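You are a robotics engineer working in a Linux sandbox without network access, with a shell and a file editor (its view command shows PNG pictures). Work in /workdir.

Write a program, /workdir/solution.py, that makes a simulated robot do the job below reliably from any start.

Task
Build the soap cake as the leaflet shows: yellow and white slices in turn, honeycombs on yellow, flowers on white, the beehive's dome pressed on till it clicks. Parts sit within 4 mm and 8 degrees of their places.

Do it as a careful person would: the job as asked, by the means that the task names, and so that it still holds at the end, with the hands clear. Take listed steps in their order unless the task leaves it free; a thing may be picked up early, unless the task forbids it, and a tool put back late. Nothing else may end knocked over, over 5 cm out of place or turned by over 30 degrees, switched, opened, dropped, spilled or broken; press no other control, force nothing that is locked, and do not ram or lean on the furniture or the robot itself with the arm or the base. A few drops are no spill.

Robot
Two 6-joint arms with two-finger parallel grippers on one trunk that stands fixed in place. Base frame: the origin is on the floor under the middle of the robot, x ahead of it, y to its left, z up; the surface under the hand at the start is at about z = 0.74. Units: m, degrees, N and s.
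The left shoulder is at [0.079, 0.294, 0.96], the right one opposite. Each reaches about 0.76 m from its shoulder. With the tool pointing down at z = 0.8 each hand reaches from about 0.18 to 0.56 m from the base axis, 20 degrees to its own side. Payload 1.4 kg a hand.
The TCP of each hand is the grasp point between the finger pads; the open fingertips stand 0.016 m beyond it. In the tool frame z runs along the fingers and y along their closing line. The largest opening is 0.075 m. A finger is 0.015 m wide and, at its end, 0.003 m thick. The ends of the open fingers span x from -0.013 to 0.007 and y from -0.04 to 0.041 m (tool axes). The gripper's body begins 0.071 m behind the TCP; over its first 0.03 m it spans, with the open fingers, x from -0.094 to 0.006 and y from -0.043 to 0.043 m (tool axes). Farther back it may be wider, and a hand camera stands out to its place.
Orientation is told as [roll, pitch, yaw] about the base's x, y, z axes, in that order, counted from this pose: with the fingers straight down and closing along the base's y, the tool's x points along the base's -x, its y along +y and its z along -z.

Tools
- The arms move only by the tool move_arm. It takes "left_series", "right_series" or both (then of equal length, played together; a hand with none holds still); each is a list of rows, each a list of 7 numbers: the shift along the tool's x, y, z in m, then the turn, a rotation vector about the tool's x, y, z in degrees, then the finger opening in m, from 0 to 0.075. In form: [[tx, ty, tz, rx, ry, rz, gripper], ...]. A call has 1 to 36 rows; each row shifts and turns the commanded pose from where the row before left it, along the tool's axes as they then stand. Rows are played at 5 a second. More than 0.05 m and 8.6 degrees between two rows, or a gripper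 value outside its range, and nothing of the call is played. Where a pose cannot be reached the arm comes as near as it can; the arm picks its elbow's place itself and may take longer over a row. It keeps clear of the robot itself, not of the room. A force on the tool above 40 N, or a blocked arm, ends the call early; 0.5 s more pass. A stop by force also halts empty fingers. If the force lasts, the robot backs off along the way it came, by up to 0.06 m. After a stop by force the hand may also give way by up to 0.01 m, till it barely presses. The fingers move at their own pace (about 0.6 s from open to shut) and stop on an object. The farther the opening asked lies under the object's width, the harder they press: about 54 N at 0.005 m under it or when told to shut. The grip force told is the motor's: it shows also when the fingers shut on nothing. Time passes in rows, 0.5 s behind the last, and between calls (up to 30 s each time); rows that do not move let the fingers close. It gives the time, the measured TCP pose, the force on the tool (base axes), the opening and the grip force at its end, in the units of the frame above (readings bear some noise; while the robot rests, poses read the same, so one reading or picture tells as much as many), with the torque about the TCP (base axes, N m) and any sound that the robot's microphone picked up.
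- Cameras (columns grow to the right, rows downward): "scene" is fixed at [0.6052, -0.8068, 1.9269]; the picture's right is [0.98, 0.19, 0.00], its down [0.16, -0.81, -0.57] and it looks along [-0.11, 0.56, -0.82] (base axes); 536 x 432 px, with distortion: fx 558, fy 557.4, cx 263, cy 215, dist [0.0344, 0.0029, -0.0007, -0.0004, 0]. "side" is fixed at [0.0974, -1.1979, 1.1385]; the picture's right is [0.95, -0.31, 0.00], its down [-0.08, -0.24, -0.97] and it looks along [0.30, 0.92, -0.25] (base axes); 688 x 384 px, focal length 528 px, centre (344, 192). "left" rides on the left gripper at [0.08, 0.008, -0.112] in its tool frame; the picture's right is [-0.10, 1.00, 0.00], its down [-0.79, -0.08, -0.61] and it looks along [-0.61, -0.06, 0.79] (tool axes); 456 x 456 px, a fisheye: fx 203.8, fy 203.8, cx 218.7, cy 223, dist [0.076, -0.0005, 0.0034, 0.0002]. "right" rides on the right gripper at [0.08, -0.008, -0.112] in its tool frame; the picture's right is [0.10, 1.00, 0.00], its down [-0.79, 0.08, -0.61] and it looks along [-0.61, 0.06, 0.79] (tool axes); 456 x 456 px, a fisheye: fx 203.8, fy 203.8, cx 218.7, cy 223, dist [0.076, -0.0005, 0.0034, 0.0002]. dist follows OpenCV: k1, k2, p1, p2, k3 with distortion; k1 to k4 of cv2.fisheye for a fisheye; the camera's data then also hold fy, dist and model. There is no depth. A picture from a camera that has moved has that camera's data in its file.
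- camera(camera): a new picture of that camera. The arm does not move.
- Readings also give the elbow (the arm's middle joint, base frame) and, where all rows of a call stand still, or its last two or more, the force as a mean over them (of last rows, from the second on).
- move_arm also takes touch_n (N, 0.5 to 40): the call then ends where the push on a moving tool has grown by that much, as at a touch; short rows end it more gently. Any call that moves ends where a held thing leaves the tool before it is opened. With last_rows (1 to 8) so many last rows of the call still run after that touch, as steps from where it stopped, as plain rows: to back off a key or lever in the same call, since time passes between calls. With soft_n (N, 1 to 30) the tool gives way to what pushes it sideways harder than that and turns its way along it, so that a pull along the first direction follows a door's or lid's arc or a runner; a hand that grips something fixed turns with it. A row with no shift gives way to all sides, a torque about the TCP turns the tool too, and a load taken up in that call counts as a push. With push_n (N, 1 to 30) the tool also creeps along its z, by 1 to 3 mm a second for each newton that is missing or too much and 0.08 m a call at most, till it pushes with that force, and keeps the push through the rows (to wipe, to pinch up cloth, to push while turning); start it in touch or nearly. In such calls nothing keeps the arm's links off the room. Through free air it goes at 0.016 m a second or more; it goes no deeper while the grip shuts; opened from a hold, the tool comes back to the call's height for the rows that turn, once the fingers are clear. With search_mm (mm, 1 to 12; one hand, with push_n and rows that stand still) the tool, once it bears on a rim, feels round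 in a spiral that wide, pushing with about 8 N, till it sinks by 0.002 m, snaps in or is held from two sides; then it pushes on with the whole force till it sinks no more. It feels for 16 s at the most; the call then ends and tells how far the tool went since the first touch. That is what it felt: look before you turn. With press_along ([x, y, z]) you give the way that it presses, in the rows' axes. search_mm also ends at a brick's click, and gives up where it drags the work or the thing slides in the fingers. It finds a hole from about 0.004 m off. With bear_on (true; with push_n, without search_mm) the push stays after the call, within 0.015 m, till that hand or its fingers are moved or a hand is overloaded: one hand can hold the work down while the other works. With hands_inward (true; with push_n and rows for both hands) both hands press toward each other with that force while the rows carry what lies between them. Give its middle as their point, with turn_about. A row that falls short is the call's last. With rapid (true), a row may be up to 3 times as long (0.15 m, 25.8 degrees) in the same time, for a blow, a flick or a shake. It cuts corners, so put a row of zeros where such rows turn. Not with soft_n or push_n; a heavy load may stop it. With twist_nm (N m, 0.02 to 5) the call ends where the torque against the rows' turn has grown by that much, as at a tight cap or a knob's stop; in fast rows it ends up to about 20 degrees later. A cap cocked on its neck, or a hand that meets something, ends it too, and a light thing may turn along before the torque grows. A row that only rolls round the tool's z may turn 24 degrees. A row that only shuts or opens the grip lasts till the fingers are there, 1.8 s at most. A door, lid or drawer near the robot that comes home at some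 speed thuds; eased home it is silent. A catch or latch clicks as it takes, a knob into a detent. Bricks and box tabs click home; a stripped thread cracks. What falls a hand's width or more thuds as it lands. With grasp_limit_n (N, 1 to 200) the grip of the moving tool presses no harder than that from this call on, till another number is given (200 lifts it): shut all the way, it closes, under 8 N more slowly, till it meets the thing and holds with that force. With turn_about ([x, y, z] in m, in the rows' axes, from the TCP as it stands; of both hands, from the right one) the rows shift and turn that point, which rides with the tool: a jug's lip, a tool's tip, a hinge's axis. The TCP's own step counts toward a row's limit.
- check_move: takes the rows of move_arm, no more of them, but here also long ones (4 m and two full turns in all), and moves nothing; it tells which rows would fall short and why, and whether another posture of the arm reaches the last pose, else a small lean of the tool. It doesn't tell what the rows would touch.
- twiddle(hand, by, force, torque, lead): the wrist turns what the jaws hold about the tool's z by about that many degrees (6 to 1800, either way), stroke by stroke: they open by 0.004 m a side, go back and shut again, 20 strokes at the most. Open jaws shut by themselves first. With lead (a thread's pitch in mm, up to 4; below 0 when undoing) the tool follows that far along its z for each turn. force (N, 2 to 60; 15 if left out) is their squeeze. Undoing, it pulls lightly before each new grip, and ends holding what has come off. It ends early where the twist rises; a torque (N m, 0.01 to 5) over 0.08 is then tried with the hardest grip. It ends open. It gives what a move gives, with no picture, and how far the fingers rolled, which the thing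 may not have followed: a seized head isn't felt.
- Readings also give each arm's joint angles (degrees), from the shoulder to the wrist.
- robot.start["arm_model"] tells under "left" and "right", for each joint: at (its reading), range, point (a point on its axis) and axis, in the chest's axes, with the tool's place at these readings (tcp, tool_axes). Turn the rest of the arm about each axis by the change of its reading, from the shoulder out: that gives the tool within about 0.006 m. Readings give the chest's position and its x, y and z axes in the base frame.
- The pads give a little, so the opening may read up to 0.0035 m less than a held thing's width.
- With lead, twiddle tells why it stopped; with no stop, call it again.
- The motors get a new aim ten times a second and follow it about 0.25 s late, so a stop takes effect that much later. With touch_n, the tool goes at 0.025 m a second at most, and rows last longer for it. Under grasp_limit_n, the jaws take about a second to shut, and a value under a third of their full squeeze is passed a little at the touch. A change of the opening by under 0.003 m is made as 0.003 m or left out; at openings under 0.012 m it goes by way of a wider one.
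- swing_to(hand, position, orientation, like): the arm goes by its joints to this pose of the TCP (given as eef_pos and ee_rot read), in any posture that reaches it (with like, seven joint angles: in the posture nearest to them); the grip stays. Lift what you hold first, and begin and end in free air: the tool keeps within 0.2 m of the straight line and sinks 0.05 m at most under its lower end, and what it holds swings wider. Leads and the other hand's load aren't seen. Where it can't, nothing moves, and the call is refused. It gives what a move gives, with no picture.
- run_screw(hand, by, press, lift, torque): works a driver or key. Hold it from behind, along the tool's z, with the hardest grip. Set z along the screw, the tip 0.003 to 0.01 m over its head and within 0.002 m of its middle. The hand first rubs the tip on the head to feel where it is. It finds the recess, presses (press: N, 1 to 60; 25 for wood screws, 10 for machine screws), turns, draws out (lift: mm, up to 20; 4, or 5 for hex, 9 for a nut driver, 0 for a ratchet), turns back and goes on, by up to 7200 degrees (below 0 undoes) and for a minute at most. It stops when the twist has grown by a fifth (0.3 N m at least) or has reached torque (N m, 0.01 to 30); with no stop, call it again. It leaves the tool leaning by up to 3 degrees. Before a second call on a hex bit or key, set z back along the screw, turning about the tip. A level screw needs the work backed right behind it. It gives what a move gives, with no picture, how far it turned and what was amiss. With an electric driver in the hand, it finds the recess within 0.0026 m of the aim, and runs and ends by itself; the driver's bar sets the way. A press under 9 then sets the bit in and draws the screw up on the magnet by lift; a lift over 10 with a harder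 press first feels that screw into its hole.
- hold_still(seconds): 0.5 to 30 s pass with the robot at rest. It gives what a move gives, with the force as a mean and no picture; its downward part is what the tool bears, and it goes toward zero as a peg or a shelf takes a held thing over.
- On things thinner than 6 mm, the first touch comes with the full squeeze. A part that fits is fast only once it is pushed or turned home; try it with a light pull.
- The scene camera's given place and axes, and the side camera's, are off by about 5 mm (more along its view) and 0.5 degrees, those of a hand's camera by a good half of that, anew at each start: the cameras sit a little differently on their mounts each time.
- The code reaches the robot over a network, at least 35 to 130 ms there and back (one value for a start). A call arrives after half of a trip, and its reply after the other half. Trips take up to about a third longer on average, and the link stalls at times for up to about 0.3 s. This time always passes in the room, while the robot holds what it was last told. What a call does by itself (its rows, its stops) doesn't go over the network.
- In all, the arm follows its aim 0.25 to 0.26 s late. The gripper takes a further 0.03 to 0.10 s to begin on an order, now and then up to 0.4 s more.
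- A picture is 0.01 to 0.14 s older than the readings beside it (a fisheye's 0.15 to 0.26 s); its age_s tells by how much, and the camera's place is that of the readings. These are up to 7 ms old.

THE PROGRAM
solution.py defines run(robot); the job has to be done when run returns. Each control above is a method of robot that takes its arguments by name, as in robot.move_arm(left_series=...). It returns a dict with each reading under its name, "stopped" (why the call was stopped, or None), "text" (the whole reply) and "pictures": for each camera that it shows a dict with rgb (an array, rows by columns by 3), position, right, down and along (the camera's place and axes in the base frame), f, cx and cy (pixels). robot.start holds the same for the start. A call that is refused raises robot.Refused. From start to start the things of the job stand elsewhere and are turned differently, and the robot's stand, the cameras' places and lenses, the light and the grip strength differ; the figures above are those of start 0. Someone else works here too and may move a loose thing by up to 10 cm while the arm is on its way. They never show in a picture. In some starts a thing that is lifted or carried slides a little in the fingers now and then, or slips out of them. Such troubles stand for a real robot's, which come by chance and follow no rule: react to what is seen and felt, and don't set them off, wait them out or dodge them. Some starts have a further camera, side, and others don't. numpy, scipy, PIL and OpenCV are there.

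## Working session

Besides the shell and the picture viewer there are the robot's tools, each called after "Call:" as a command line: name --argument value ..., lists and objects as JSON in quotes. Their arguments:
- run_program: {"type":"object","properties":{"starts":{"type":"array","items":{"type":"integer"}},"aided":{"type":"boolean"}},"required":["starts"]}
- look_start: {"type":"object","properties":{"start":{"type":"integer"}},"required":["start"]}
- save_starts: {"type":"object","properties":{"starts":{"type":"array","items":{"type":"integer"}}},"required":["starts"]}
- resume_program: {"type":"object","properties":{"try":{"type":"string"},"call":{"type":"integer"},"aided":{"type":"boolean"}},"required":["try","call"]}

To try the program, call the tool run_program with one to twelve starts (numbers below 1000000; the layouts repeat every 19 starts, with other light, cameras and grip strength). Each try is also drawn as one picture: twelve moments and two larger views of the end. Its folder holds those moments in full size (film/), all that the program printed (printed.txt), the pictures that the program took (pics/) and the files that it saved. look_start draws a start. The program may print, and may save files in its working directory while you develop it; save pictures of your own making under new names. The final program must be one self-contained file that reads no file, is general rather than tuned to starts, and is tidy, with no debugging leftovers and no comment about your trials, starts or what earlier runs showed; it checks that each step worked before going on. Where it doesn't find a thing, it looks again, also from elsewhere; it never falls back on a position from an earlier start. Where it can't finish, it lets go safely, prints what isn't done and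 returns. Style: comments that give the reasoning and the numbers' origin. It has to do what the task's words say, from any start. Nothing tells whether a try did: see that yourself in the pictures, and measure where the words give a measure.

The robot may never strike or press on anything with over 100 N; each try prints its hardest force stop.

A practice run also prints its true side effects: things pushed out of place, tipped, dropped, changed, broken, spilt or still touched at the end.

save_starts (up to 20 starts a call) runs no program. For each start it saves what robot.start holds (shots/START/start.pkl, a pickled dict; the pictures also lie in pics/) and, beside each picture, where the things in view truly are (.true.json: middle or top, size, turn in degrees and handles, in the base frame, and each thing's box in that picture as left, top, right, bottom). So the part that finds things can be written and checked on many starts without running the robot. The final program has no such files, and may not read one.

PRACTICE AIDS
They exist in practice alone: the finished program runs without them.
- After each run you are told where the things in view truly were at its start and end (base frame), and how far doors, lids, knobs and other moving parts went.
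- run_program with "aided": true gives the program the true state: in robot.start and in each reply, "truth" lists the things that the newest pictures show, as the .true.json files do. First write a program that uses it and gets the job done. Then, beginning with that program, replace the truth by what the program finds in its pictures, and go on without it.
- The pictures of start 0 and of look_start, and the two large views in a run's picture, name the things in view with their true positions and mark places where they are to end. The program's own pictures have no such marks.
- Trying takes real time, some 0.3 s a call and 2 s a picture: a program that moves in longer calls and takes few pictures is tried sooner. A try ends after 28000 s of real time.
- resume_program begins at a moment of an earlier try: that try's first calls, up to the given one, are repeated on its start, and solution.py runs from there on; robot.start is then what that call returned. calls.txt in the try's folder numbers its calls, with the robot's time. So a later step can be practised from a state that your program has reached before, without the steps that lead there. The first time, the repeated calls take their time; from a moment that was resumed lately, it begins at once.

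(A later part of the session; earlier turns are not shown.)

```bash
cd /workdir; cat src/10_pose* src/20_shapes* src/22* src/23* src/24* src/25*
```

```text
# ---------------------------------------------------------------------------------------------
# Poses are 4 x 4 matrices. A twist is a small turn (rad) and a shift (m) of a named point.
# ---------------------------------------------------------------------------------------------

def turn(vector):
    return cv2.Rodrigues(np.asarray(vector, float))[0]


def pose(position=(0, 0, 0), rotation=np.eye(3)):
    result = np.eye(4)
    result[:3, :3], result[:3, 3] = rotation, position
    return result


def flat_pose(position, yaw=0.0):
    return pose(position, turn(UP * yaw))


def inverse(frame):
    return pose(-frame[:3, :3].T @ frame[:3, 3], frame[:3, :3].T)


def carry(frame, points):
    return np.asarray(points) @ frame[:3, :3].T + frame[:3, 3]


def shifted(frame, shift):
    return pose(frame[:3, 3] + shift, frame[:3, :3])


def raised(frame, height):
    return shifted(frame, UP * height)


def nudged(frame, twist):
    return pose(frame[:3, 3] + twist[3:], turn(twist[:3]) @ frame[:3, :3])


def twist_between(start, end):
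    rotation = Rotation.from_matrix(end[:3, :3] @ start[:3, :3].T)
    return np.r_[rotation.as_rotvec(), end[:3, 3] - start[:3, 3]]


def squared(axes):
    """The rotation nearest to three rounded axes."""
    left, _, right = np.linalg.svd(np.array(axes, float).T)
    return left @ right


def spread(degrees, millimetres):
    """Covariance of a twist, from one deviation or three for its turn and for its shift."""
    return np.diag(np.r_[np.ones(3) * degrees * DEG, np.ones(3) * millimetres * MM] ** 2)


def lever(offset):
    """Matrix that tells a twist at a point that lies `offset` farther on."""
    result = np.eye(6)
    result[3:, :3] = np.cross(np.eye(3), offset).T
    return result


def twist_axes(rotation):
    """Matrix that tells a twist, given in these axes, in the outer axes."""
    return np.kron(np.eye(2), rotation)


def yaw_of(frame):
    return np.arctan2(frame[1, 0], frame[0, 0])


def lean_of(frames):
    return np.arccos(np.clip(frames[..., 2, 2], -1, 1))


def wrapped(angle, period=2 * np.pi):
    return (angle + period / 2) % period - period / 2


def length(vectors):
    return np.linalg.norm(vectors, axis=-1)


def unit(vectors):
    return vectors / (length(vectors)[..., None] + 1e-12)


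def polar(radius, angles):
    return np.stack([radius * np.cos(angles), radius * np.sin(angles)], -1)


def circle(count, phase=0.0):
    return polar(1.0, phase + np.arange(count) * 2 * np.pi / count)


# ---------------------------------------------------------------------------------------------
# One arm, in a frame at shoulder height over its first axis. The figures are those of
# robot.start["arm_model"] with the upper arm upright, the forearm level and the tool down.
# ---------------------------------------------------------------------------------------------

DOWN = np.diag([-1.0, 1.0, -1.0])
JOINT_POINTS = np.array([[0, 0, 0], [0.02, 0, 0], [0.02, 0, 0.264],
                         [0.265, 0, 0.324], [0.265, 0, 0.25], [0.265, 0, 0.25]])
JOINT_AXES = np.array([[0, 0, 1.0], [0, 1, 0], [0, 1, 0], [0, 1, 0], [-1, 0, 0], [0, 0, -1]])
TOOL_AT_REST = pose([0.221, 0, 0.0837], DOWN)
WRIST_IN_TOOL = np.array([-0.044, 0, -0.1663])
UPPER_ARM, WRIST_LINK = 0.264, 0.074
FOREARM, FOREARM_BEND = np.hypot(0.245, 0.06), np.arctan2(0.245, 0.06)
# The elbow's lower bound is where the arm is stretched; the others are the joints' ranges.
JOINT_LOW = np.array([-148, -88, -FOREARM_BEND / DEG, -178, -88, -118]) * DEG
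JOINT_HIGH = np.array([148, 118, 85, -2, 88, 118]) * DEG


def tool_axes(heading, tilt):
    """Fingers that close level and lean from straight down by `tilt` toward `heading`."""
    return turn(UP * heading) @ turn([0, -tilt, 0]) @ DOWN


def forward(angles):
    """Tool pose, and a point and the direction of each joint's axis."""
    frame, points, axes = np.eye(4), [], []
    for point, axis, angle in zip(JOINT_POINTS, JOINT_AXES, angles):
        points.append(carry(frame, point))
        axes.append(frame[:3, :3] @ axis)
        rotation = turn(axis * angle)
        frame = frame @ pose(point - rotation @ point, rotation)
    return frame @ TOOL_AT_REST, np.array(points), np.array(axes)


def joint_twists(points, axes, at):
    return np.vstack([axes.T, np.cross(axes, at - points).T])


def backward(tools):
    """Joint angles for tool poses; beyond the arm's length, those of the stretched arm. The last
    two axes meet in the wrist point, which lies in the plane of the three parallel joints."""
    x, y, z = np.moveaxis(tools[..., :3, :] @ np.r_[WRIST_IN_TOOL, 1], -1, 0)
    swivel = np.arctan2(y, x)
    rest = np.moveaxis(tools[..., :3, :3] * DOWN.diagonal(), (-2, -1), (0, 1))
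    ahead = np.cos(swivel) * rest[0] + np.sin(swivel) * rest[1]
    aside = np.cos(swivel) * rest[1] - np.sin(swivel) * rest[0]
    pitch = np.arctan2(ahead[2], rest[2, 2])
    bend, roll = np.arcsin(np.clip(aside[2], -1, 1)), -np.arctan2(aside[0], aside[1])
    out = np.hypot(x, y) + WRIST_LINK * np.sin(pitch) - JOINT_POINTS[1, 0]
    high = z + WRIST_LINK * np.cos(pitch)
    cosine = (out ** 2 + high ** 2 - UPPER_ARM ** 2 - FOREARM ** 2) / (2 * UPPER_ARM * FOREARM)
    fold = np.arccos(np.clip(cosine, -1, 1))
    shoulder = np.arctan2(out, high) - np.arctan2(FOREARM * np.sin(fold),
                                                  UPPER_ARM + FOREARM * np.cos(fold))
    elbow = fold - FOREARM_BEND
    return np.stack([swivel, shoulder, elbow, pitch - shoulder - elbow, bend, roll], -1)


def weight_torques(tool, points, axes):
    """Rough gravity torque (N m) at each joint; only its course over postures matters."""
    middles = [points[1:3].mean(0), points[2:4].mean(0), points[4] + 0.05 * tool[:3, 2]]
    torques = np.zeros(6)
    for middle, weight, last in zip(middles, (14.0, 10.0, 10.0), (2, 3, 5)):
        torques[:last] += (axes[:last] * np.cross(middle - points[:last], -UP * weight)).sum(1)
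    return torques


# ---------------------------------------------------------------------------------------------
# Shapes: the edges that a camera sees, and convex blocks that hide things and take up room.
# ---------------------------------------------------------------------------------------------

PLANES = 16     # every block is kept as this many planes, so that blocks can be stacked


class Blocks:
    """Convex blocks: the planes round each, a ball that holds each, and all their corners."""

    def __init__(self, planes, middles, radii, corners):
        self.planes, self.middles, self.radii, self.corners = planes, middles, radii, corners

    @staticmethod
    def around(point_sets):
        planes, middles, radii = [], [], []
        for points in point_sets:
            faces = np.unique(ConvexHull(points).equations.round(6), axis=0)
            planes.append(faces[np.arange(PLANES) % len(faces)])
            middles.append((points.min(0) + points.max(0)) / 2)
            radii.append(length(points - middles[-1]).max())
        return Blocks(np.array(planes), np.array(middles), np.array(radii), np.vstack(point_sets))

    @staticmethod
    def joined(groups):
        return Blocks(*(np.concatenate([getattr(group, name) for group in groups])
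                        for name in ("planes", "middles", "radii", "corners")))

    def placed(self, frame):
        return Blocks(self.planes @ inverse(frame), carry(frame, self.middles), self.radii,
                      carry(frame, self.corners))

    def hide(self, eye, points, margin):
        """For each point and block: does the block, widened by margin, lie before the point?"""
        hidden = np.zeros((len(points), len(self.radii)), bool)
        sight, far = unit(points - eye), length(points - eye)
        along = sight @ (self.middles - eye).T
        aside = length(self.middles - eye) ** 2 - along ** 2
        near = (aside < (self.radii + margin) ** 2) & (along - self.radii < far[:, None])
        ray, block = np.nonzero(near)
        planes = self.planes[block]
        height = planes[..., :3] @ eye + planes[..., 3] - margin * length(planes[..., :2])
        rate = (planes[..., :3] * sight[ray, None]).sum(-1) + 1e-12
        enters = np.where(rate < 0, -height / rate, 0).max(1)
        leaves = np.where(rate > 0, -height / rate, 9).min(1)
        hidden[ray, block] = enters < np.minimum(leaves, far[ray] - 2 * margin - MM)
        return hidden

    def clearance(self, points, enough=20 * MM):
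        """Least distance from the points to any block (below zero inside), up to `enough`."""
        rough = length(points[:, None] - self.middles) - self.radii
        point, block = np.nonzero(rough < enough)
        planes = self.planes[block]
        heights = (planes[..., :3] * points[point, None]).sum(-1) + planes[..., 3]
        return heights.max(1).min(initial=enough)

    def gap_to(self, body, frame):
        """Least distance to a body (a shape or the gripper) in this pose, up to 20 mm."""
        return min(self.clearance(carry(frame, body.skin)),
                   body.blocks.clearance(carry(inverse(frame), self.corners)))


def prism(outline, low, high):
    return np.array([[x, y, z] for x, y in outline for z in (low, high)], float)


class Shape:
    """Edge samples and blocks of one kind of thing. Sizes are given in mm."""
    SPACING = 2.5       # about 3 pixels at the distance of the fingertips
    CREASE = 52 * DEG   # blunter edges show only where they form the outline

    def __init__(self):
        self.samples, self.corners = [], []

    def line(self, start, end, faces=None, need=1, ridge=False, block=-1):
        """An edge between two faces. It shows when at least `need` of them face the camera; with
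        need 0, when just one does."""
        start, end = np.asarray(start, float), np.asarray(end, float)
        faces = np.array([UP, -UP] if faces is None else faces)
        count = int(np.ceil(length(end - start) / self.SPACING))
        for step in range(count):
            point = start + (end - start) * (step + 0.5) / count
            self.samples.append(np.r_[point * MM, (end - start) * MM / count, faces.ravel(),
                                      need, ridge, block])
        return self

    def loft(self, outline, profile, middle=(0, 0), block=None):
        """The outline, scaled and raised along a profile of (scale, height) pairs."""
        rings = np.array([np.c_[outline * scale + middle, np.full(len(outline), height)]
                          for scale, height in profile])
        ahead = np.roll(rings, -1, 1)
        faces = unit(np.cross(ahead[1:] - rings[:-1], rings[1:] - ahead[:-1]))
        own = -1 if block is None else len(self.corners)

        def edge(start, end, left, right):
            sharp = left @ right < np.cos(self.CREASE)
            hollow = np.cross(left, right) @ (end - start) < 0
            if sharp or not hollow and left @ right < 0.9999:
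                self.line(start, end, [left, right], sharp * (1 + hollow), block=own)

        for band, corner in itertools.product(range(len(faces)), range(len(outline))):
            edge(rings[band, corner], rings[band + 1, corner],
                 faces[band, corner - 1], faces[band, corner])
            if band:
                edge(rings[band, corner], ahead[band, corner],
                     faces[band, corner], faces[band - 1, corner])
        if block is not None:
            self.block(block, profile[0][1], profile[-1][1])
        return self

    def lathe(self, profile, count=32):
        widest = max(radius for radius, _ in profile)
        return self.loft(circle(count), profile, block=circle(12) * widest * 1.02)

    def peg(self, radius, foot, top, tip, taper):
        return self.lathe([(radius, foot), (radius, top - taper), (tip, top), (0, top)], 12)

    def mark(self, outline, height, side=1):
        """An outline drawn on a top face (or, with side -1, on a bottom face)."""
        for start, end in zip(outline, np.roll(outline, -1, 0)):
            self.line([*start, height], [*end, height], [UP * side, UP * side], block=0)
        return self

    def block(self, outline, low, high):
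        self.corners.append(prism(outline, low, high) * MM)
        return self

    def done(self, crispness=1.0):
        """Blurred double edges and soft creases lower a right fit's score by `crispness`."""
        self.crispness = crispness
        data = np.array(self.samples)
        self.points, self.steps, self.left, self.right = np.split(data[:, :12], 4, 1)
        self.need, self.ridge, self.own = data[:, 12], data[:, 13] > 0, data[:, 14].astype(int)
        self.blocks = Blocks.around(self.corners) if self.corners else None
        self.skin, self.height = self.points[::5], self.points[:, 2].max()
        return self


G = dict(off=3.5, floor=14.0, rim=19.0, rin=88.8, rin0=88.8, rout=100.9, rout0=100.4, rib=15.8, cpr=5.08, cpt=3.17, cph=24.3,
         sx0=-30.9, sx1=23.9, sw0=10.05, sw1=30.4, sh=40.4, pegr=3.1, pegt=1.65, pegh=54.0, hole=3.45,
         hr=17.0, ch=13.8, dot=10.2, dotr=4.1, doth=12.75,
         fc=11.4, fr=4.9, ft=.91, fz=11.4, fh=13.0,
         b1=23.7, bh=14.0, ba=2.3, bb=4.8, s1=18.6, s_h=14.0, sa=2.2, sb=4.6, v1=26.6, va=2.0, vb=4.7, vh=60.0, vs=96.8,
         lw=210., lz=3., lx=139., lh=264., vk=0., spr=3.1, spt=1.9, dr=13.5, dz=8.2, dv=11.9, d0=11.1, d1=13.05, dz1=2.5)


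def pillow(radius, low, high, inward, upward):
    """Profile of a disc whose two edges are rounded by so much."""
    arc = polar(1.0, np.linspace(0, np.pi / 2, 4)) * [inward, upward] - [inward, upward]
    return [(0, low), *(arc[::-1] * [1, -1] + [radius, low]), *(arc + [radius, high]), (0, high)]


def make_shapes(g):
    shapes = {}
    shape = Shape().loft(circle(96), [(0, 0), (g['rout0'], 0), (g['rout'], g['rim']), (g['rin'], g['rim']),
                                      (g['rin'], g['floor']), (0, g['floor'])],
                         block=circle(12) * 102)
    shape.corners[0] = prism(circle(12) * 102, 0, g['floor']) * MM
    shape.peg(g['cpr'], g['floor'], g['cph'], g['cpt'], 6)
    for way in circle(8, np.pi / 8):
        shape.line([*way * 39, g['rib']], [*way * 86, g['rib']], ridge=True, block=0)
    for one, other in zip(circle(12), np.roll(circle(12), 1, 0)):
        shape.block([one * 92, one * 103, other * 92, other * 103], g['floor'], g['rim'])
    shapes['plate'] = shape.done(0.88)
    angles = np.linspace(-1, 1, 9) * np.arcsin(g['sw1'] / 85)
    outline = np.vstack([[g['sx0'], -g['sw0']], polar(85, angles) + [g['sx1'] - 85, 0], [g['sx0'], g['sw0']]])
    shapes['slice'] = Shape().loft(outline, [(0, 0), (1, 0), (1, g['sh']), (0, g['sh'])], block=outline).peg(g['pegr'], g['sh'], g['pegh'], g['pegt'], 3).done()
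    shape = Shape().loft(circle(6) * g['hr'], [(0, 0), (1, 0), (1, g['ch']), (0, g['ch'])], block=circle(6) * 17)
    for way in circle(6):
        cell = way * g['dot'] + circle(6) * g['dotr']
        for start, end, outward in zip(cell, np.roll(cell, -1, 0), circle(6, np.pi / 6)):
            for side, height in ((1, g['ch']), (-1, g['doth'])):
                shape.line([*start, height], [*end, height], [UP, [*outward * side, 0]], 2, block=0)
    shapes['comb'] = shape.mark(circle(12) * g['hole'], g['ch']).done()
    angles = np.arange(48) * np.pi / 24
    off = wrapped(angles, np.pi / 4)
    outline = polar(g['fc'] * np.cos(off) + np.sqrt(g['fr'] ** 2 - (g['fc'] * np.sin(off)) ** 2), angles)
    shapes['flower'] = Shape().loft(outline, [(0, 0), (1, 0), (1, g['fz']), (g['ft'], g['fh']), (0, g['fh'])], block=circle(8) * 17).mark(circle(12) * g['hole'], g['fh']).done(0.8)
    for name, r, h, a, b in (('big', 'b1', 'bh', 'ba', 'bb'), ('small', 's1', 's_h', 'sa', 'sb')):
        shapes[name] = Shape().lathe(pillow(g[r], 0, g[h], g[a], g[b])).mark(circle(12) * g['hole'], g[h]).done()
    h = g['vh'] / 4
    shape = Shape()
    for k in range(4):
        shape.lathe(pillow(g['v1'], k * h, k * h + h, g['va'], g['vb']))
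    shape.peg(g['spr'], 4 * h, g['vs'], g['spt'], 3)
    shapes['hive'] = shape.done(0.85)
    cap = polar(1.0, np.linspace(0, np.pi / 2, 8)) * [g['dr'], g['dv']] + [0, g['dz']]
    shapes['dome'] = Shape().lathe([(0, 0), (g['d0'], 0), (g['d1'], g['dz1']), *cap]).done()
    corners = np.array([(0, -g['lw'], g['lz']), (0, g['lw'], g['lz']), (g['lx'], g['lw'], g['lh']), (g['lx'], -g['lw'], g['lh'])])
    shape = Shape()
    for start, end in zip(corners, np.roll(corners, 1, 0)):
        shape.line(start, end, block=0)
    shape.corners.append(np.vstack([corners, corners * [1, 1, 0]]) * MM)
    shapes['leaflet'] = shape.done()
    return shapes


SHAPES = make_shapes(G)


class Kind:
    """A kind of thing: how many there are, the turn (degrees) after which one looks the same,
    the outline and height (mm) of its top face, and that face's tint. A tint is the logarithm of
    red over green and of green over blue, less the same for the grey table."""

    def __init__(self, name, count, shape, period, rim, top, tint):
        self.name, self.count, self.shape, self.period = name, count, shape, period * DEG
        self.rim, self.top, self.tint = rim * MM, top * MM, np.array(tint)
        self.inner, self.outer = length(self.rim).min(), length(shape.points[:, :2]).max()

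    def likeness(self, tints):
        """From 0 to 1. Glare bleaches a tint down to half; its hue stays within 4 degrees."""
        share = np.clip(tints @ self.tint / (self.tint @ self.tint), 0.55, 1.25)
        off = length(tints - share[..., None] * self.tint) / (0.02 + 0.05 * length(self.tint))
        return np.exp(-0.5 * off ** 2, dtype=np.float32)


def traced(corners, count=36):
    """Points evenly along a polygon."""
    corners = np.vstack([corners, corners[:1]])
    way = np.r_[0, np.cumsum(length(np.diff(corners, axis=0)))]
    at = (np.arange(count) + 0.5) / count * way[-1]
    return np.stack([np.interp(at, way, corners[:, axis]) for axis in (0, 1)], 1)


WEDGE = traced(SHAPES["slice"].corners[0][::2, :2] / MM)
HONEY = (0.33, 0.63)
PLATE = Kind("plate", 1, SHAPES["plate"], 45, circle(64) * 89, 19, (-0.02, -0.02))
YELLOW = Kind("yellow slice", 4, SHAPES["slice"], 360, WEDGE, 40.4, (0.18, 0.82))
WHITE = Kind("white slice", 4, SHAPES["slice"], 360, WEDGE, 40.4, (0.06, 0.12))
HIVE = Kind("hive base", 1, SHAPES["hive"], 0, circle(24) * 25, 60, HONEY)
BIG_RING = Kind("big ring", 1, SHAPES["big"], 0, circle(24) * 23, 14, HONEY)
SMALL_RING = Kind("small ring", 1, SHAPES["small"], 0, circle(24) * 18, 14, HONEY)
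DOME = Kind("dome", 1, SHAPES["dome"], 0, circle(24) * 13.5, 11, HONEY)
COMB = Kind("honeycomb", 4, SHAPES["comb"], 60, circle(24) * 15.5, 13.5, (0.33, 0.38))
FLOWER = Kind("flower", 4, SHAPES["flower"], 45, circle(24) * 15, 13, (0.49, -0.09))
LEAFLET = Kind("leaflet", 1, SHAPES["leaflet"], 360, circle(24) * 10, 260, (0.03, 0.05))
PARTS = [YELLOW, WHITE, HIVE, BIG_RING, SMALL_RING, DOME, COMB, FLOWER]     # the leaflet's order


# The gripper, in tool axes and mm: the task's figures, refined with pictures of the own fingers
# and of the other hand. Each cross-section of a finger is (z, x of its back edge, thickness).
FINGER = [(15.0, -4.4, 2.6), (5.0, -14.4, 4.2), (-12.0, -25.9, 7.0), (-40.0, -45.3, 18.7),
          (-52.0, -70.0, 24.0), (-60.0, -97.0, 26.0), (-71.0, -97.0, 26.0)]
FINGER_FRONT = 6.2
CAMERA = [(90.0, -104.0), (103.0, -121.0), (83.0, -136.5), (70.0, -119.5)]      # x and z


@functools.lru_cache(maxsize=None)
def finger_outline(opening):
    """The edges of both fingers that the own camera sees against what lies behind."""
    shape, near = Shape(), FINGER[:4]
    for side in (1, -1):
        corners = ([(back, 0, z) for z, back, _ in near[::-1]] + [(FINGER_FRONT, 0, near[0][0])]
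                   + [(FINGER_FRONT, thick, z) for z, _, thick in near])
        corners = [(x, side * (opening / 2 + y), z) for x, y, z in corners]
        for start, end in zip(corners, corners[1:]):
            shape.line(start, end)
    return shape.done()


class Solid:
    """Blocks between pairs of like cross-sections, with points all along their edges."""

    def __init__(self, pairs):
        pairs = [np.array(pair, float) * MM for pair in pairs]
        self.blocks = Blocks.around([np.vstack(pair) for pair in pairs])
        ends = [(np.vstack([one, other, one]),
                 np.vstack([np.roll(one, 1, 0), np.roll(other, 1, 0), other]))
                for one, other in pairs]
        self.skin = np.vstack([np.linspace(start, end, int(length(end - start) / (7 * MM)) + 2)
                               for starts, stops in ends for start, end in zip(starts, stops)])


def oblong(x_range, y_range, z):
    return [(x_range[i], y_range[j], z) for i, j in ((0, 0), (1, 0), (1, 1), (0, 1))]


@functools.lru_cache(maxsize=None)
def gripper(opening, with_camera=True):
    pairs = []
    for side in (1, -1):
        sections = [oblong((back, FINGER_FRONT), side * (opening / 2 + np.array([0, thick])), z)
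                    for z, back, thick in FINGER]
        pairs += zip(sections, sections[1:])
    pairs.append([oblong((-95, 8), (-57, 57), z) for z in (-71, -100)])                 # rails
    pairs.append([oblong((-74, -14), (-30, 30), z) for z in (-100, -270)])              # wrist
    if with_camera:
        pairs.append([[(x, y, z) for x, z in CAMERA] for y in (-22, 22)])
        pairs.append([oblong((-14, 80), (-14, 14), z) for z in (-114, -126)])           # its stalk
    return Solid(pairs)


PINCH = np.array([0.5, 0, 10]) * MM     # where the axis of a held part crosses the pads


class Hold:
    """One way to hold a part: the tool's pose in the part's frame. The fingers close on a `width`
    about `middle` and reach down to `floor` (all mm). `cost` ranks it among the others."""

    def __init__(self, heading, tilt, width, floor, middle, cost):
        axes = tool_axes(heading * DEG, tilt * DEG)
        tip = np.array([[x, 0, FINGER[0][0] + 0.5] for x in (FINGER[0][1], FINGER_FRONT)]) * MM
        height = floor * MM - ((tip - PINCH) @ axes[2]).min()
        self.tool = pose([*middle * MM, height] - axes @ PINCH, axes)
        self.width, self.floor, self.cost = width * MM, floor * MM, cost
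        self.camera_height = carry(self.tool, [(x * MM, 0, z * MM) for x, z in CAMERA])[:, 2].min()


def holds(headings, width, floor, middle=0.0, cost=0.0):
    """Holds at all tilts at which the hand's camera would clear a mat. Parts lie up to 0.71 m from
    an arm's base; that takes a tilt of 54 degrees, a higher hold and at worst one that is short."""
    ways = [(tilt, 0, 0) for tilt in (*range(-32, 49, 8), 52, 56, 60)] + [(54, 2.5, 0), (54, 2.5, 4)]
    choices = [Hold(heading, tilt, width, floor + rise, [middle, 0] - polar(short, heading * DEG),
                    cost + rise + 1.5 * short)
               for heading in headings for tilt, rise, short in ways if short < width / 4]
    return [hold for hold in choices if hold.camera_height > MAT + MM]


# Honeycombs are best held by their flats, flowers by two pairs of petals, and slices by their two
# ends or, as that works from every side, by the peg. The fingertips stay 3 mm over what is below.
ANY_HEADING = range(0, 360, 15)
SLICE_HOLDS = (holds((90, 270), 55, 24, middle=-3.5) + holds((90, 270), 55, 31, -3.5, cost=0.3)
               + holds(ANY_HEADING, 6.1, 43, cost=1.0))
HOLDS = {YELLOW: SLICE_HOLDS, WHITE: SLICE_HOLDS,
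         HIVE: holds(ANY_HEADING, 54, 44) + holds(ANY_HEADING, 5.8, 68, cost=0.5),
         BIG_RING: holds(ANY_HEADING, 48, 3), SMALL_RING: holds(ANY_HEADING, 38, 3),
         DOME: holds(ANY_HEADING, 27, 4),
         COMB: (holds(range(0, 360, 60), 29.6, 3) + holds(range(30, 360, 60), 34, 3, cost=4.5)
                + holds(range(15, 360, 30), 33, 3, cost=6)),
         FLOWER: (holds(np.arange(22.5, 360, 45), 30.5, 3) + holds(range(0, 360, 45), 32, 3, cost=2)
                  + holds(np.arange(11.25, 360, 22.5), 32, 3, cost=5))}
```

```bash
cd /workdir; cat src/30* src/35* src/40*; cat dev/rec.py; cat dev/tr.sh; cat dev/ed.py
```

```text
# ---------------------------------------------------------------------------------------------
# Pictures from the hand cameras
# ---------------------------------------------------------------------------------------------

class View:
    """One fisheye picture, with maps of its edges. It is used up before its hand moves on."""
    ZOOM = 2        # edges are looked up in an enlarged picture, to find them between pixels

    def __init__(self, picture, hand):
        self.rgb, self.hand = picture["rgb"], hand
        self.focal = np.array([picture["f"], picture["fy"]])
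        self.centre = np.array([picture["cx"], picture["cy"]])
        self.bulge = np.r_[picture["dist"][3::-1], 1.0]
        image = self.rgb.astype(np.float32) / 255
        self.colour = cv2.GaussianBlur(image, (0, 0), 0.8)
        # The lens leaves the corners black; their border is no edge of any thing.
        lit = cv2.GaussianBlur(image.max(2), (0, 0), 1.0) > 0.035
        spans = cv2.convexHull(np.argwhere(lit)[:, ::-1].astype(np.int32))
        self.lit = cv2.erode(cv2.fillConvexPoly(np.zeros(lit.shape, np.uint8), spans, 1),
                             np.ones((11, 11), np.uint8), borderValue=0)
        large = cv2.resize(image, None, fx=self.ZOOM, fy=self.ZOOM, interpolation=cv2.INTER_CUBIC)
        large = cv2.GaussianBlur(large, (0, 0), 0.6 * self.ZOOM)
        across = cv2.Sobel(large, cv2.CV_32F, 1, 0, scale=self.ZOOM / 8)
        down = cv2.Sobel(large, cv2.CV_32F, 0, 1, scale=self.ZOOM / 8)
        gold = (large[..., 0] - large[..., 2]) / (large.sum(2) + 0.1)
        gold = cv2.GaussianBlur(gold, (0, 0), self.ZOOM) - cv2.blur(gold, (31, 31))
        self.maps = np.dstack([(across * across).sum(2), (across * down).sum(2),
                               (down * down).sum(2), gold])
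        # Most of a picture is bare table, so the median slope is the camera's grain.
        slopes = np.sqrt(self.maps[::4, ::4, 0] + self.maps[::4, ::4, 2])
        self.grain = max(2.0 * np.median(slopes[self.lit[::2, ::2] > 0]), 0.008)

    def tints(self):
        """Each pixel's tint. The table, which is grey and fills most of the view, is the zero."""
        tints = -np.diff(np.log(self.colour + 0.01), axis=2)
        grid = np.mgrid[0.2:0.66:0.01, -0.5:0.5:0.01, TABLE:1].reshape(3, -1).T
        pixels = self.project(grid)
        samples = self.look_up(tints, pixels)
        grey = (self.shows(pixels) & (pixels[:, 1] < 200) & (length(samples) < 0.15)
                & (self.look_up(self.colour, pixels)[:, 1] > 0.2))
        if grey.sum() > 100:
            self.hand.grey = np.median(samples[grey], 0)
        return tints - self.hand.grey

    @property
    def frame(self):
        return self.hand.camera

    @property
    def eye(self):
        return self.frame[:3, 3]

    def project(self, points):
        local = (points - self.eye) @ self.frame[:3, :3]
        off_axis = length(local[..., :2]) + 1e-12
        angle = np.arctan2(off_axis, local[..., 2])
        radius = angle * np.polyval(self.bulge, angle ** 2)
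        return local[..., :2] * (radius / off_axis)[..., None] * self.focal + self.centre

    def sight(self, pixels):
        plane = (pixels - self.centre) / self.focal
        radius = length(plane) + 1e-12
        angle = radius
        for _ in range(10):
            angle = radius / np.polyval(self.bulge, angle ** 2)
        local = np.concatenate([plane * (np.sin(angle) / radius)[..., None],
                                np.cos(angle)[..., None]], -1)
        return local @ self.frame[:3, :3].T

    def on_level(self, pixels, height):
        sight = self.sight(pixels)
        return self.eye + sight * ((height - self.eye[2]) / np.minimum(sight[..., 2:], -1e-6))

    def shows(self, pixels):
        return self.look_up(self.lit, pixels, cv2.INTER_NEAREST) > 0

    @staticmethod
    def look_up(image, pixels, method=cv2.INTER_LINEAR):
        grid = pixels.astype(np.float32).reshape(len(pixels), -1, 2)
        values = cv2.remap(image, grid, None, method)
        return values.reshape(pixels.shape[:-1] + image.shape[2:])

    def strength(self, pixels, normals, ridge):
        """How clear an edge with this normal (or a gold ridge) is at each pixel; 1 is faint."""
        xx, xy, yy, gold = np.moveaxis(self.look_up(self.maps, (pixels + 0.5) * self.ZOOM - 0.5),
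                                       -1, 0)
        nx, ny = normals.astype(np.float32).T[..., None]
        across = np.maximum(xx * nx * nx + 2 * xy * nx * ny + yy * ny * ny, 0)
        step = np.sqrt(across) - 0.7 * np.sqrt(np.maximum(xx + yy - across, 0))
        return np.maximum(np.where(ridge[:, None], gold / 0.025, step / self.grain), 0)


class Outline:
    """The edge samples of a shape that a view should show."""
    WORTH = 10      # the errors of one edge's samples go together: so many count as independent
    BLUR = 0.25     # pixels, the error of such a sample

    def __init__(self, view, shape, frame, others=None):
        self.view, self.shape = view, shape
        eye = carry(inverse(frame), view.eye)
        toward = unit(eye - shape.points)
        facing = np.stack([(toward * shape.left).sum(1), (toward * shape.right).sum(1)])
        count = (facing > 0).sum(0)
        keep = np.where(shape.need == 0, count == 1, count >= shape.need)
        keep &= (shape.need == 0) | (facing.max(0) > 0.12)      # not on a face seen edge-on
        if shape.blocks is not None:
            hidden = shape.blocks.hide(eye, shape.points[keep], 0.3 * MM)
            keep[keep] = ~(hidden & (shape.own[keep, None] != np.arange(hidden.shape[1]))).any(1)
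        self.take(np.flatnonzero(keep), frame)
        self.whole = self.weights.sum()
        keep = view.shows(self.pixels) if len(self.index) else np.zeros(0, bool)
        if others is not None:
            keep &= ~others.hide(view.eye, carry(frame, self.points), 1.2 * MM).any(1)
        self.take(self.index[keep], frame)
        self.size = self.weights.sum()      # length in pixels

    def take(self, index, frame):
        self.index, self.points = index, self.shape.points[index]
        self.ridge = self.shape.ridge[index]
        self.place(frame)

    def place(self, frame):
        self.world = carry(frame, self.points)
        self.pixels = self.view.project(self.world)
        steps = self.view.project(self.world + self.shape.steps[self.index] @ frame[:3, :3].T)
        steps -= self.pixels
        self.weights = np.minimum(length(steps), 4.0)
        self.normals = unit(steps[:, ::-1] * [-1, 1])

    def scores(self, shifts):
        """Share of the outline that meets an edge, for each shift in the picture."""
        some = slice(None, None, 1 + len(self.index) // 200)
        strength = self.view.strength(self.pixels[some, None] + shifts, self.normals[some],
                                      self.ridge[some])
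        return self.weights[some] @ (strength / (1 + strength)) / self.weights[some].sum()

    def gaps(self, reach):
        """Distance (pixels) from each sample to the likeliest edge, and how clear that is."""
        steps = np.arange(-np.ceil(2.5 * reach + 1), np.ceil(2.5 * reach + 1) + 0.1, 0.5)
        strength = self.view.strength(
            self.pixels[:, None] + self.normals[:, None] * steps[:, None], self.normals, self.ridge)
        before, here, after = strength[:, :-2], strength[:, 1:-1], strength[:, 2:]
        clear = ((here > before) & (here >= after)) * here ** 2 / (1 + here ** 2)
        best = (clear * np.exp(-0.5 * (steps[1:-1] / reach) ** 2)).argmax(1)
        pick = np.arange(len(best)), best
        bend = np.minimum(before[pick] - 2 * here[pick] + after[pick], -1e-6)
        between = np.clip(0.25 * (before[pick] - after[pick]) / bend, -0.25, 0.25)
        return steps[best + 1] + between, clear[pick]

    def rates(self, origin):
        """Pixels that each sample moves along its normal for a twist at the origin."""
        moved = self.view.project(self.world[:, None] + np.eye(3) * 1e-5) - self.pixels[:, None]
        slope = (moved * self.normals[:, None]).sum(-1) / 1e-5
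        return np.hstack([np.cross(self.world - origin, slope), slope])


class Fit:
    """Lays a shape over a picture, starting from a pose with a known doubt (6 x 6 covariance).
    Gives the twist to the best pose, what the picture tells about it, and a score from 0 to 1."""

    def __init__(self, view, shape, frame, doubt, others=None, period=2 * np.pi):
        self.view, self.shape, self.start, self.others = view, shape, frame, others
        self.doubt = doubt + np.diag([0.2 * DEG] * 3 + [0.2 * MM] * 3) ** 2
        self.twist, self.score, self.size, self.share = np.zeros(6), 0.0, 0.0, 0.0
        self.frame, self.oddness, self.outline = frame, 0.0, None
        outline = Outline(view, shape, frame, others)
        if outline.size > 20:
            self.search(outline, period)
            self.refine()

    def search(self, outline, period):
        """Tries all shifts in the picture that are within the doubt, for a row of turns about the
        vertical and then for a row of distances. A step moves the rim by 3 or 1.5 pixels."""
        view, middle = self.view, outline.world.mean(0)
        rates = (view.project(middle + np.eye(3) * 1e-5) - view.project(middle)).T / 1e-5
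        rates = rates @ lever(middle - self.start[:3, 3])[3:]
        scatter = rates @ self.doubt @ rates.T + 0.5 * np.eye(2)
        reach = np.minimum(np.ceil(3.5 * np.sqrt(np.diag(scatter))), 22)
        shifts = np.stack(np.meshgrid(*(np.arange(-r, r + 1) for r in reach)), -1).reshape(-1, 2)
        oddness = (shifts @ np.linalg.inv(scatter) * shifts).sum(1)
        shifts, oddness = shifts[oddness < 14], oddness[oddness < 14]
        follows = self.doubt @ rates.T @ np.linalg.inv(scatter - 0.4 * np.eye(2))

        def tried(twist, odd):
            moved = outline if not twist.any() else Outline(
                view, self.shape, nudged(self.start, twist), self.others)
            scores = (moved.scores(shifts) if moved.size > 20 else 0) - 0.006 * (oddness + odd)
            return scores.max(), twist, odd, shifts[scores.argmax()]

        def best_of(twist, odd, step, deviation, most):
            count = int(min(3 * deviation, most) + 0.4)
            return max((tried(twist + step * k, odd + (k / deviation) ** 2)
                        for k in range(-count, count + 1)), key=lambda entry: entry[0])

        span = np.ptp(outline.pixels, axis=0).max()
        yaw, farther = min(9 * DEG, 6 / span), np.r_[0, 0, 0, middle - view.eye] * 3 / span
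        best = best_of(np.zeros(6), 0, np.eye(6)[2] * yaw, np.sqrt(self.doubt[2, 2]) / yaw,
                       period / 2 / yaw)
        deviation = (farther @ np.linalg.solve(self.doubt, farther)) ** -0.5
        if deviation > 0.2:
            best = best_of(*best[1:3], farther, deviation, 4)
        self.twist = best[1] + follows @ best[3]

    def paint(self, kind):
        """How well the inside of the outline has the kind's tint, on the whole."""
        middle = self.outline.pixels.mean(0)
        inside = middle + (self.outline.pixels - middle) * np.array([0.45, 0.8])[:, None, None]
        return kind.likeness(self.view.look_up(self.view.tints, inside).mean((0, 1)))

    def refine(self):
        prior = np.linalg.inv(self.doubt)
        for step, reach in enumerate((2.0, 1.5, 1.2, 1.0, 0.8, 0.8, 0.8)):
            self.frame = nudged(self.start, self.twist)
            if step in (0, 3):
                outline = Outline(self.view, self.shape, self.frame, self.others)
                if outline.size < 20:
                    return
            outline.place(self.frame)
            gaps, clear = outline.gaps(reach)
            weights = outline.weights * clear / (1 + (gaps / (0.6 * reach)) ** 2) ** 2
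            # Long outlines have more independent stretches, about as the root of their length.
            weights *= outline.WORTH / outline.BLUR ** 2 / np.sqrt(150 * outline.size)
            rates = outline.rates(self.frame[:3, 3])
            self.information = rates.T * weights @ rates
            self.pull = rates.T @ (weights * gaps) + self.information @ self.twist
            self.twist = np.linalg.solve(self.information + prior, self.pull)
        self.frame, self.outline = nudged(self.start, self.twist), outline
        self.size, self.share = outline.size, outline.size / outline.whole
        self.score = np.average(clear * np.exp(-gaps ** 2), weights=outline.weights)
        self.score /= self.shape.crispness
        self.oddness = self.twist @ prior @ self.twist


class TopMap:
    """A picture redrawn as a map of one level above the table. A top face on that level has its
    true outline there, wherever it lies, so that it can be looked for by sliding that outline."""
    STEP = 2 * MM

    def __init__(self, view, level, middle, screens):
        # Only steep sights are of use, and the table reaches about 0.6 m to each side of the plate.
        self.view, self.screens = view, screens
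        reach = 1.6 * (view.eye[2] - level)
        xs = np.arange(max(view.eye[0] - reach, 0.12), min(view.eye[0] + reach, 0.88), self.STEP)
        ys = np.arange(view.eye[1] - reach, view.eye[1] + reach, self.STEP)
        self.points = np.stack(np.meshgrid(xs, ys, [level], indexing="ij"), -1)[:, :, 0]
        pixels = view.project(self.points)
        colour = view.look_up(view.colour, pixels)
        self.usable = (view.shows(pixels) & (length(self.points - view.eye) < 1.2 * reach)
                       & (np.abs(self.points[..., 1] - middle) < 0.62))
        self.tints = view.look_up(view.tints, pixels)
        along_x, along_y = (cv2.Sobel(colour, cv2.CV_32F, 1 - axis, axis, scale=1 / 8)
                            for axis in (1, 0))
        self.edges = []
        for x, y in circle(16)[:8].astype(np.float32):
            step = length(along_x * x + along_y * y) - 0.7 * length(along_y * x - along_x * y)
            step = np.maximum(cv2.dilate(step, np.ones((2, 2), np.uint8)), 0) / view.grain
            self.edges.append(np.pad(step / (1 + step) * self.usable, 60))
        self.edges = np.array(self.edges)

    def likely_places(self, kind, most=6):
        """Middles and yaws of the top faces that match best in tint and outline."""
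        likeness = kind.likeness(self.tints)
        if kind is HIVE:    # its top hardly stands out from its side, but its side is tall
            for depth in (0.03, 0.055):
                pixels = self.view.project(self.points - UP * depth)
                likeness *= kind.likeness(self.view.look_up(self.view.tints, pixels))
        likeness = cv2.GaussianBlur(likeness, (0, 0), 0.4 * kind.inner / self.STEP)
        rows, columns = np.nonzero(self.usable & ((likeness > 0.3) | (kind is PLATE)))
        if not len(rows):
            return
        yaws = np.arange(0, 360, 10) * DEG if kind.period > np.pi else [0.0]
        shares = np.zeros((len(yaws), len(rows)), np.float32)
        start = np.ravel_multi_index((0, rows + 60, columns + 60), self.edges.shape)
< truncated lines 275-284 >
...res = likeness[rows, columns]
        points = self.points[rows, columns]
        while most and scores.max() > 0.3:
            best = scores.argmax()
            scores[length(points - points[best]) < 0.9 * kind.inner] = 0
            inside = points[best] + 8 * MM * unit(points[best] - self.view.eye)
            if not self.screens.hide(self.view.eye, inside[None], MM).any():
                most -= 1
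                yield points[best], yaws[shares[:, best].argmax()]


# ---------------------------------------------------------------------------------------------
# What is believed about the arms and the things: one Kalman filter over all of them
# ---------------------------------------------------------------------------------------------

class Belief:
    """The joint covariance. Each member owns a slot of it and takes its own corrections."""

    def __init__(self):
        self.covariance, self.members = np.zeros((0, 0)), []

    def add(self, member, doubt):
        member.slot = slice(len(self.covariance), len(self.covariance) + len(doubt))
        self.covariance = block_diag(self.covariance, doubt)
        self.members.append(member)

    def rates(self, member, own):
        """Rates over the whole state, from those over one member's slot."""
        result = np.zeros((len(own), len(self.covariance)))
        result[:, member.slot] = own
        return result

    def doubt(self, rates):
        return rates @ self.covariance @ rates.T

    def restate(self, member, rates, noise):
        """The member's errors become these sums of the present errors, and some noise."""
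        self.covariance[member.slot] = rates @ self.covariance
        self.covariance[:, member.slot] = self.covariance @ rates.T
        self.covariance[member.slot, member.slot] += noise

    def loosen(self, member, noise):
        self.covariance[member.slot, member.slot] += noise

    def fuse(self, rates, information, pull):
        """Takes in a measurement given as its information and information times its value."""
        cross = self.covariance @ rates.T
        gain = cross @ np.linalg.inv(np.eye(len(rates)) + information @ rates @ cross)
        self.covariance -= gain @ information @ cross.T
        self.covariance = (self.covariance + self.covariance.T) / 2
        step = gain @ pull
        for member in self.members:
            member.correct(step[member.slot])

    def insist(self, rates, gaps, deviations):
        """Takes in that these sums of errors equal the gaps."""
        weights = np.ones(len(rates)) / np.square(deviations)
        self.fuse(rates, np.diag(weights), weights * gaps)


class Linkage:
    """Where an arm truly is, given its readings. Each joint is off by a fixed angle, by giving
    under its load, by play toward the side it last came from, and by a rest that changes as it
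    turns. The arm's base and the camera on the hand are off by a twist each."""
    JOINTS, REST, BASE, MOUNT = slice(0, 24), slice(18, 24), slice(24, 30), slice(30, 36)
    REST_SIZE = 0.12 * DEG      # what stays unexplained when many pictures of the plate are fitted

    def __init__(self, belief, start, side):
        self.belief, self.side = belief, side
        model, picture = start["arm_model"][side], start["pictures"][side]
        chest = pose(start["chest position"], squared(start["chest axes"]))
        self.told_base = chest @ pose([*model["point"][0][:2], 0])
        told_tool = pose(start[side + "_eef_pos"], chest[:3, :3] @ squared(model["tool_axes"]))
        self.told_mount = inverse(told_tool) @ self.told_camera(picture)
        self.figures, self.came_from = np.zeros(36), np.zeros(6)
        self.angles = backward(inverse(self.told_base) @ told_tool)
        # The task gives 2 to 6 degrees for the whole arm, and 3 mm and 0.3 degrees for the camera.
        joints = np.r_[[2.0] * 6, 0, 0.2, 0.3, 0.8, 0.8, 0, [0.1] * 6, [0.12] * 6] * DEG
        belief.add(self, block_diag(np.diag(joints ** 2), spread(0.6, 3), spread(0.4, 3)))
        self.refresh()

    @staticmethod
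    def told_camera(picture):
        return pose(picture["position"], squared([picture[k] for k in ("right", "down", "along")]))

    def joint_rates(self, angles):
        loads = weight_torques(*forward(angles))
        return np.hstack([np.eye(6), np.diag(loads), np.diag(self.came_from), np.eye(6)])

    def refresh(self):
        joint_rates = self.joint_rates(self.angles)
        tool, points, axes = forward(self.angles + joint_rates @ self.figures[self.JOINTS])
        self.base = nudged(self.told_base, self.figures[self.BASE])
        self.mount = nudged(self.told_mount, self.figures[self.MOUNT])
        self.tool = self.base @ tool
        self.camera = self.tool @ self.mount
        twists = twist_axes(self.base[:3, :3]) @ joint_twists(points, axes, tool[:3, 3])
        self.own_rates = np.hstack([twists @ joint_rates,
                                    lever(self.tool[:3, 3] - self.base[:3, 3]), np.zeros((6, 6))])

    def correct(self, step):
        self.figures += step
        self.refresh()

    def take_reading(self, told_tool):
        angles = backward(inverse(self.told_base) @ told_tool)
        moved, self.angles = angles - self.angles, angles
        self.came_from = np.clip(self.came_from + moved / (0.15 * DEG), -1, 1)
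        kept = np.ones(36)
        kept[self.REST] = np.exp(-np.abs(moved) / (15 * DEG)
                                 - 0.05 * np.minimum(np.abs(moved) / (0.3 * DEG), 1))
        self.figures *= kept
        self.belief.restate(self, self.belief.rates(self, np.diag(kept)),
                            np.diag((1 - kept ** 2) * self.REST_SIZE ** 2))
        self.refresh()

    def loosen(self):
        """In some postures the rest is larger, up to a few mm at the hand."""
        noise = np.zeros(36)
        noise[self.REST] = (2 * self.REST_SIZE) ** 2
        self.belief.loosen(self, np.diag(noise))

    def tool_rates(self, at):
        """Twist of a point that rides on the tool, for each error of the state."""
        return self.belief.rates(self, lever(at - self.tool[:3, 3]) @ self.own_rates)

    def camera_rates(self, at):
        mount = np.zeros((6, 36))
        mount[:, self.MOUNT] = lever(at - self.camera[:3, 3]) @ twist_axes(self.tool[:3, :3])
        return self.tool_rates(at) + self.belief.rates(self, mount)

    def told_for(self, tool):
        """The pose that the robot will read when the tool truly has this pose."""
        true = angles = backward(inverse(self.base) @ tool)
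        for _ in range(2):
            angles = true - self.joint_rates(angles) @ self.figures[self.JOINTS]
        return self.told_base @ forward(angles)[0]

    def slack(self, tools):
        """Least angle that any joint has left to its stop; below zero out of reach."""
        angles = backward(inverse(self.base) @ tools) - self.figures[:6]
        # Near the stretched arm the elbow hardly moves the hand: 12 degrees are its last 3 mm.
        low = JOINT_LOW + [0, 0, 12 * DEG, 0, 0, 0]
        return np.minimum(angles - low, JOINT_HIGH - angles).min(-1)


class Thing:
    """A thing of the job. While a hand holds it, its pose is kept in the tool's frame."""

    def __init__(self, belief, kind, frame, doubt):
        self.belief, self.kind, self.local, self.holder = belief, kind, frame, None
        self.trust = 0      # pictures that showed it again, less those that should have
        self.seen = None    # the last view that showed it
        self.seated, self.clicked = False, False
        belief.add(self, doubt)

    @property
    def frame(self):
        return self.local if self.holder is None else self.holder.tool @ self.local

    @property
    def position(self):
        return self.frame[:3, 3]

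    def correct(self, step):
        self.local = nudged(self.local, step)

    def rates(self):
        if self.holder is None:
            return self.belief.rates(self, np.eye(6))
        return (self.belief.rates(self, twist_axes(self.holder.tool[:3, :3]))
                + self.holder.tool_rates(self.position))

    def loosen(self, noise):
        """It may have moved by itself, by this much (in base axes)."""
        axes = twist_axes(np.eye(3) if self.holder is None else self.holder.tool[:3, :3])
        self.belief.loosen(self, axes.T @ noise @ axes)

    def pass_to(self, holder, noise):
        """From now on it rides with this hand (None: it stands), give or take the noise."""
        frame, rates = self.frame, self.rates()
        if holder is not None:
            rates = twist_axes(holder.tool[:3, :3].T) @ (rates - holder.tool_rates(self.position))
            frame = inverse(holder.tool) @ frame
        self.local, self.holder = frame, holder
        self.belief.restate(self, rates, noise)


class Swell:
    """The share by which a kind of thing looks larger than its shape, and so nearer than it is.
    Without it, many like pictures of one thing would make a wrong distance seem certain."""

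    def __init__(self, belief, kind):
        self.share = 0.0
        belief.add(self, np.eye(1) * (0.15 * MM / kind.inner) ** 2)

    def correct(self, step):
        self.share += step[0]


import pickle as _pk, time as _tm, traceback as _tb
class Recorder:
    def __init__(s,robot): s._r=robot; s.start=robot.start; s.Refused=robot.Refused; s.log=[('start',{},s.slim(robot.start))]
    @staticmethod
    def slim(r):
        r=dict(r);r['pictures']={k:{a:b for a,b in p.items() if a!='rgb'} for k,p in r.get('pictures',{}).items()};return r
    def __getattr__(s,name):
        if name.startswith('_'): raise AttributeError(name)
        def f(**kw):
            r=getattr(s._r,name)(**kw); s.log.append((name,kw,s.slim(r))); return r
        return f
_R=[None];_T=[];_V={}
def _n(): return len(_R[0].log)-1
def _t(*a): _T.append('%d '%_n()+' '.join(str(x) for x in a))
def _f(v,k=1): return '['+' '.join(('%.'+str(k)+'f')%x for x in np.ravel(v))+']'
def _wrap(cls,name,before=None,after=None):
    old=getattr(cls,name)
    def new(s,*a,**k):
        if before: before(s,*a,**k)
        r=old(s,*a,**k)
        if after: after(s,r,*a,**k)
        return r
    setattr(cls,name,new)
def _hd(h,T): 
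    return 'head %.0f tilt %.0f slack %.0f'%(wrapped(np.arctan2(-T[0,1],T[1,1])-h.azimuth(T[:3,3]))/DEG,np.arcsin(np.clip(T[2,0],-1,1))/-DEG,h.slack(T)/DEG)
_F=[]
_wrap(Fit,'__init__',after=lambda s,r,*a,**k:_F.append(s))
_wrap(Scene,'accept',before=lambda s,fit,rates:setattr(fit,'taken',True))
def _studied(s,r,view):
    _V[_n()]=dict(cam=view.frame,side=view.hand.side,tool=view.hand.tool,things=[(t.kind.name,t.frame,t.trust,bool(t.holder),t.seen is view) for t in s.things],
      fits=[(f.outline.pixels.astype(np.float32),f.score,f.share,f.oddness,getattr(f,'taken',False),hasattr(f,'rates'),[k for k in SHAPES if SHAPES[k] is f.shape] or ['fing']) for f in _F if f.outline is not None]);_F.clear()
    h=view.hand
    if h.load: 
        L=h.load.local@h.hold.tool;_t('   held',h.load.seen is view,'moved',_f(twist_between(inverse(h.hold.tool),h.load.local)/np.r_[[DEG]*3,[MM]*3]))
_wrap(Scene,'study',after=_studied)
def _played(h,r,c,*a,**k):
    x=[l for l in h.reply['text'].split('\n') if not l.startswith(('left','right','chest','time')) and 'so far' not in l]
    if x: _t('     text',x)
_S=[]
_wrap(Hand,'play',after=_played)
_wrap(Hand,'approach',after=lambda h,m,T,*a,**k:_t('    z %.1f'%((T[2,3]-TABLE)/MM),'miss',_f(m/MM),'lead',_f(h.lead/MM),'F',_f(h.reply[h.side+'_ft_force'],0)))
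_wrap(Builder,'lower',after=lambda b,r,h,over,e:_t('   sunk',r,_f(h.miss(over(0))/MM)))
_wrap(Scene,'ground',before=lambda s,v,t:_S2.append(t.frame),after=lambda s,r,v,t:_t('   ground z %.1f lean %.1f -> z %.1f'%((_S2[-1][2,3]-TABLE)/MM,lean_of(_S2[-1])/DEG,(t.position[2]-TABLE)/MM),'swell %.1f%%'%(100*s.swells[t.kind].share)))
_S2=[]
_wrap(Scene,'regain',after=lambda s,r,v,t,sc:_t('   regain from %.2f'%sc,t.seen is v))
_wrap(Hand,'set_fingers',after=lambda h,r,o:_t('   fingers %.1f -> %.1f, %.0f N'%(o/MM,h.width/MM,h.reply[h.side+'_finger_force'])))
_wrap(Builder,'fetch',before=lambda b,t,h,hold:_t('FETCH',t.kind.name,_f(t.position/MM,0),'lean %.0f'%(lean_of(t.frame)/DEG),h.side,'w %.0f floor %.0f'%(hold.width/MM,hold.floor/MM),_hd(h,t.frame@hold.tool)))
def _off(seat,t):
    o=inverse(seat.frame)@t.frame;return _f(o[:3,3]/MM)+' yaw %.1f lean %.1f'%(wrapped(yaw_of(o),seat.kind.period or 1e-9)/DEG,lean_of(o)/DEG)
def _deliver(b,h,seat,spin): b._x=h.load;_t(' DELIVER','seat %d'%b.seats.index(seat) if seat.base else 'spot',_f(seat.frame[:3,3]/MM,0),_hd(h,seat.frame@spin@inverse(h.load.local)))
_wrap(Builder,'deliver',before=_deliver,after=lambda b,r,h,seat,spin:_t(' PLACED',_off(seat,b._x),'trust',b._x.trust))
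_wrap(Seat,'take',before=lambda s,t:_t('   take',_off(s,t)))
_wrap(Builder,'press',before=lambda b,h,over:_S.append(over))
_wrap(Hand,'push_down',after=lambda h,r,f:_t('    press',f,h.load.clicked,'miss',_f(h.miss(_S[-1](0))/MM),_f(h.reply[h.side+'_ft_force'],0),'w %.1f'%(h.width/MM)))
_wrap(Builder,'find_parts',after=lambda b,r:_t('FOUND',' '.join(''.join(str(t.trust) for t in b.scene.of_kind(k)) or '-' for k in [PLATE]+PARTS)))
_wrap(Scene,'unsettle',before=lambda s,t,h:_t('   unsettle',t.kind.name,_f(t.position/MM,0),'held' if t.holder else 'seated' if t.seated else ''))
_wrap(Scene,'distrust',after=lambda s,r,t,d:d and _t('  distrust',t.kind.name,_f(t.position/MM,0),d,'->',t.trust))
_wrap(Scene,'discover_plate',after=lambda s,r,v:_t('PLATE',v.hand.side,v.hand.tied,s.plate and (_f(s.plate.position/MM),s.plate.trust)))
_wrap(Builder,'recover',before=lambda b,*a:(_t('SETBACK',a[0],'' if isinstance(a[0],Setback) else ''.join(_tb.format_exception(a[0]))),_K.append(1),len(_K)>_MAXK and 1/0))
_K=[];_MAXK=globals().get('_MAXK',10)
_B=[];_wrap(Builder,'__init__',after=lambda b,r,robot:_B.append(b))
def run(robot):
    r=_R[0]=Recorder(robot);t=_tm.time();c=_tm.process_time()
    try: job(r)
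    except Exception: print(_tb.format_exc()[-900:]);_t('CRASH',_tb.format_exc())
    for s in _B[0].seats:
        if s.part: _t('END',s.kind.name,_off(s,s.part))
    _pk.dump(r.log,open('log.pkl','wb'));_pk.dump(_V,open('views.pkl','wb'));open('trace.txt','w').write('\n'.join(_T)+'\n')
    print('real %.0f cpu %.0f calls %d seated %d'%(_tm.time()-t,_tm.process_time()-c,len(r.log),sum(s.part is not None for s in _B[0].seats)))
#!/bin/bash
grep -v "  z \|held\|fingers\|ground\|sunk\|press\|END\|take\|unsettle" /workdir/runs/$1/trace.txt | cut -c1-${2:-110}
def ed(name,*pairs):
    import glob
    f=glob.glob('/workdir/src/%s*'%name)[0] if name[0].isdigit() else '/workdir/dev/'+name
    s=open(f).read()
    for a,b in zip(pairs[::2],pairs[1::2]):
        if isinstance(a,tuple):
            i=s.index(a[0]);j=s.index(a[1],i+1) if a[1] else len(s);assert s.count(a[0])==1,a;s=s[:i]+b+s[j:]
        else:
            assert s.count(a)==1,(s.count(a),a);s=s.replace(a,b)
    open(f,'w').write(s)
```

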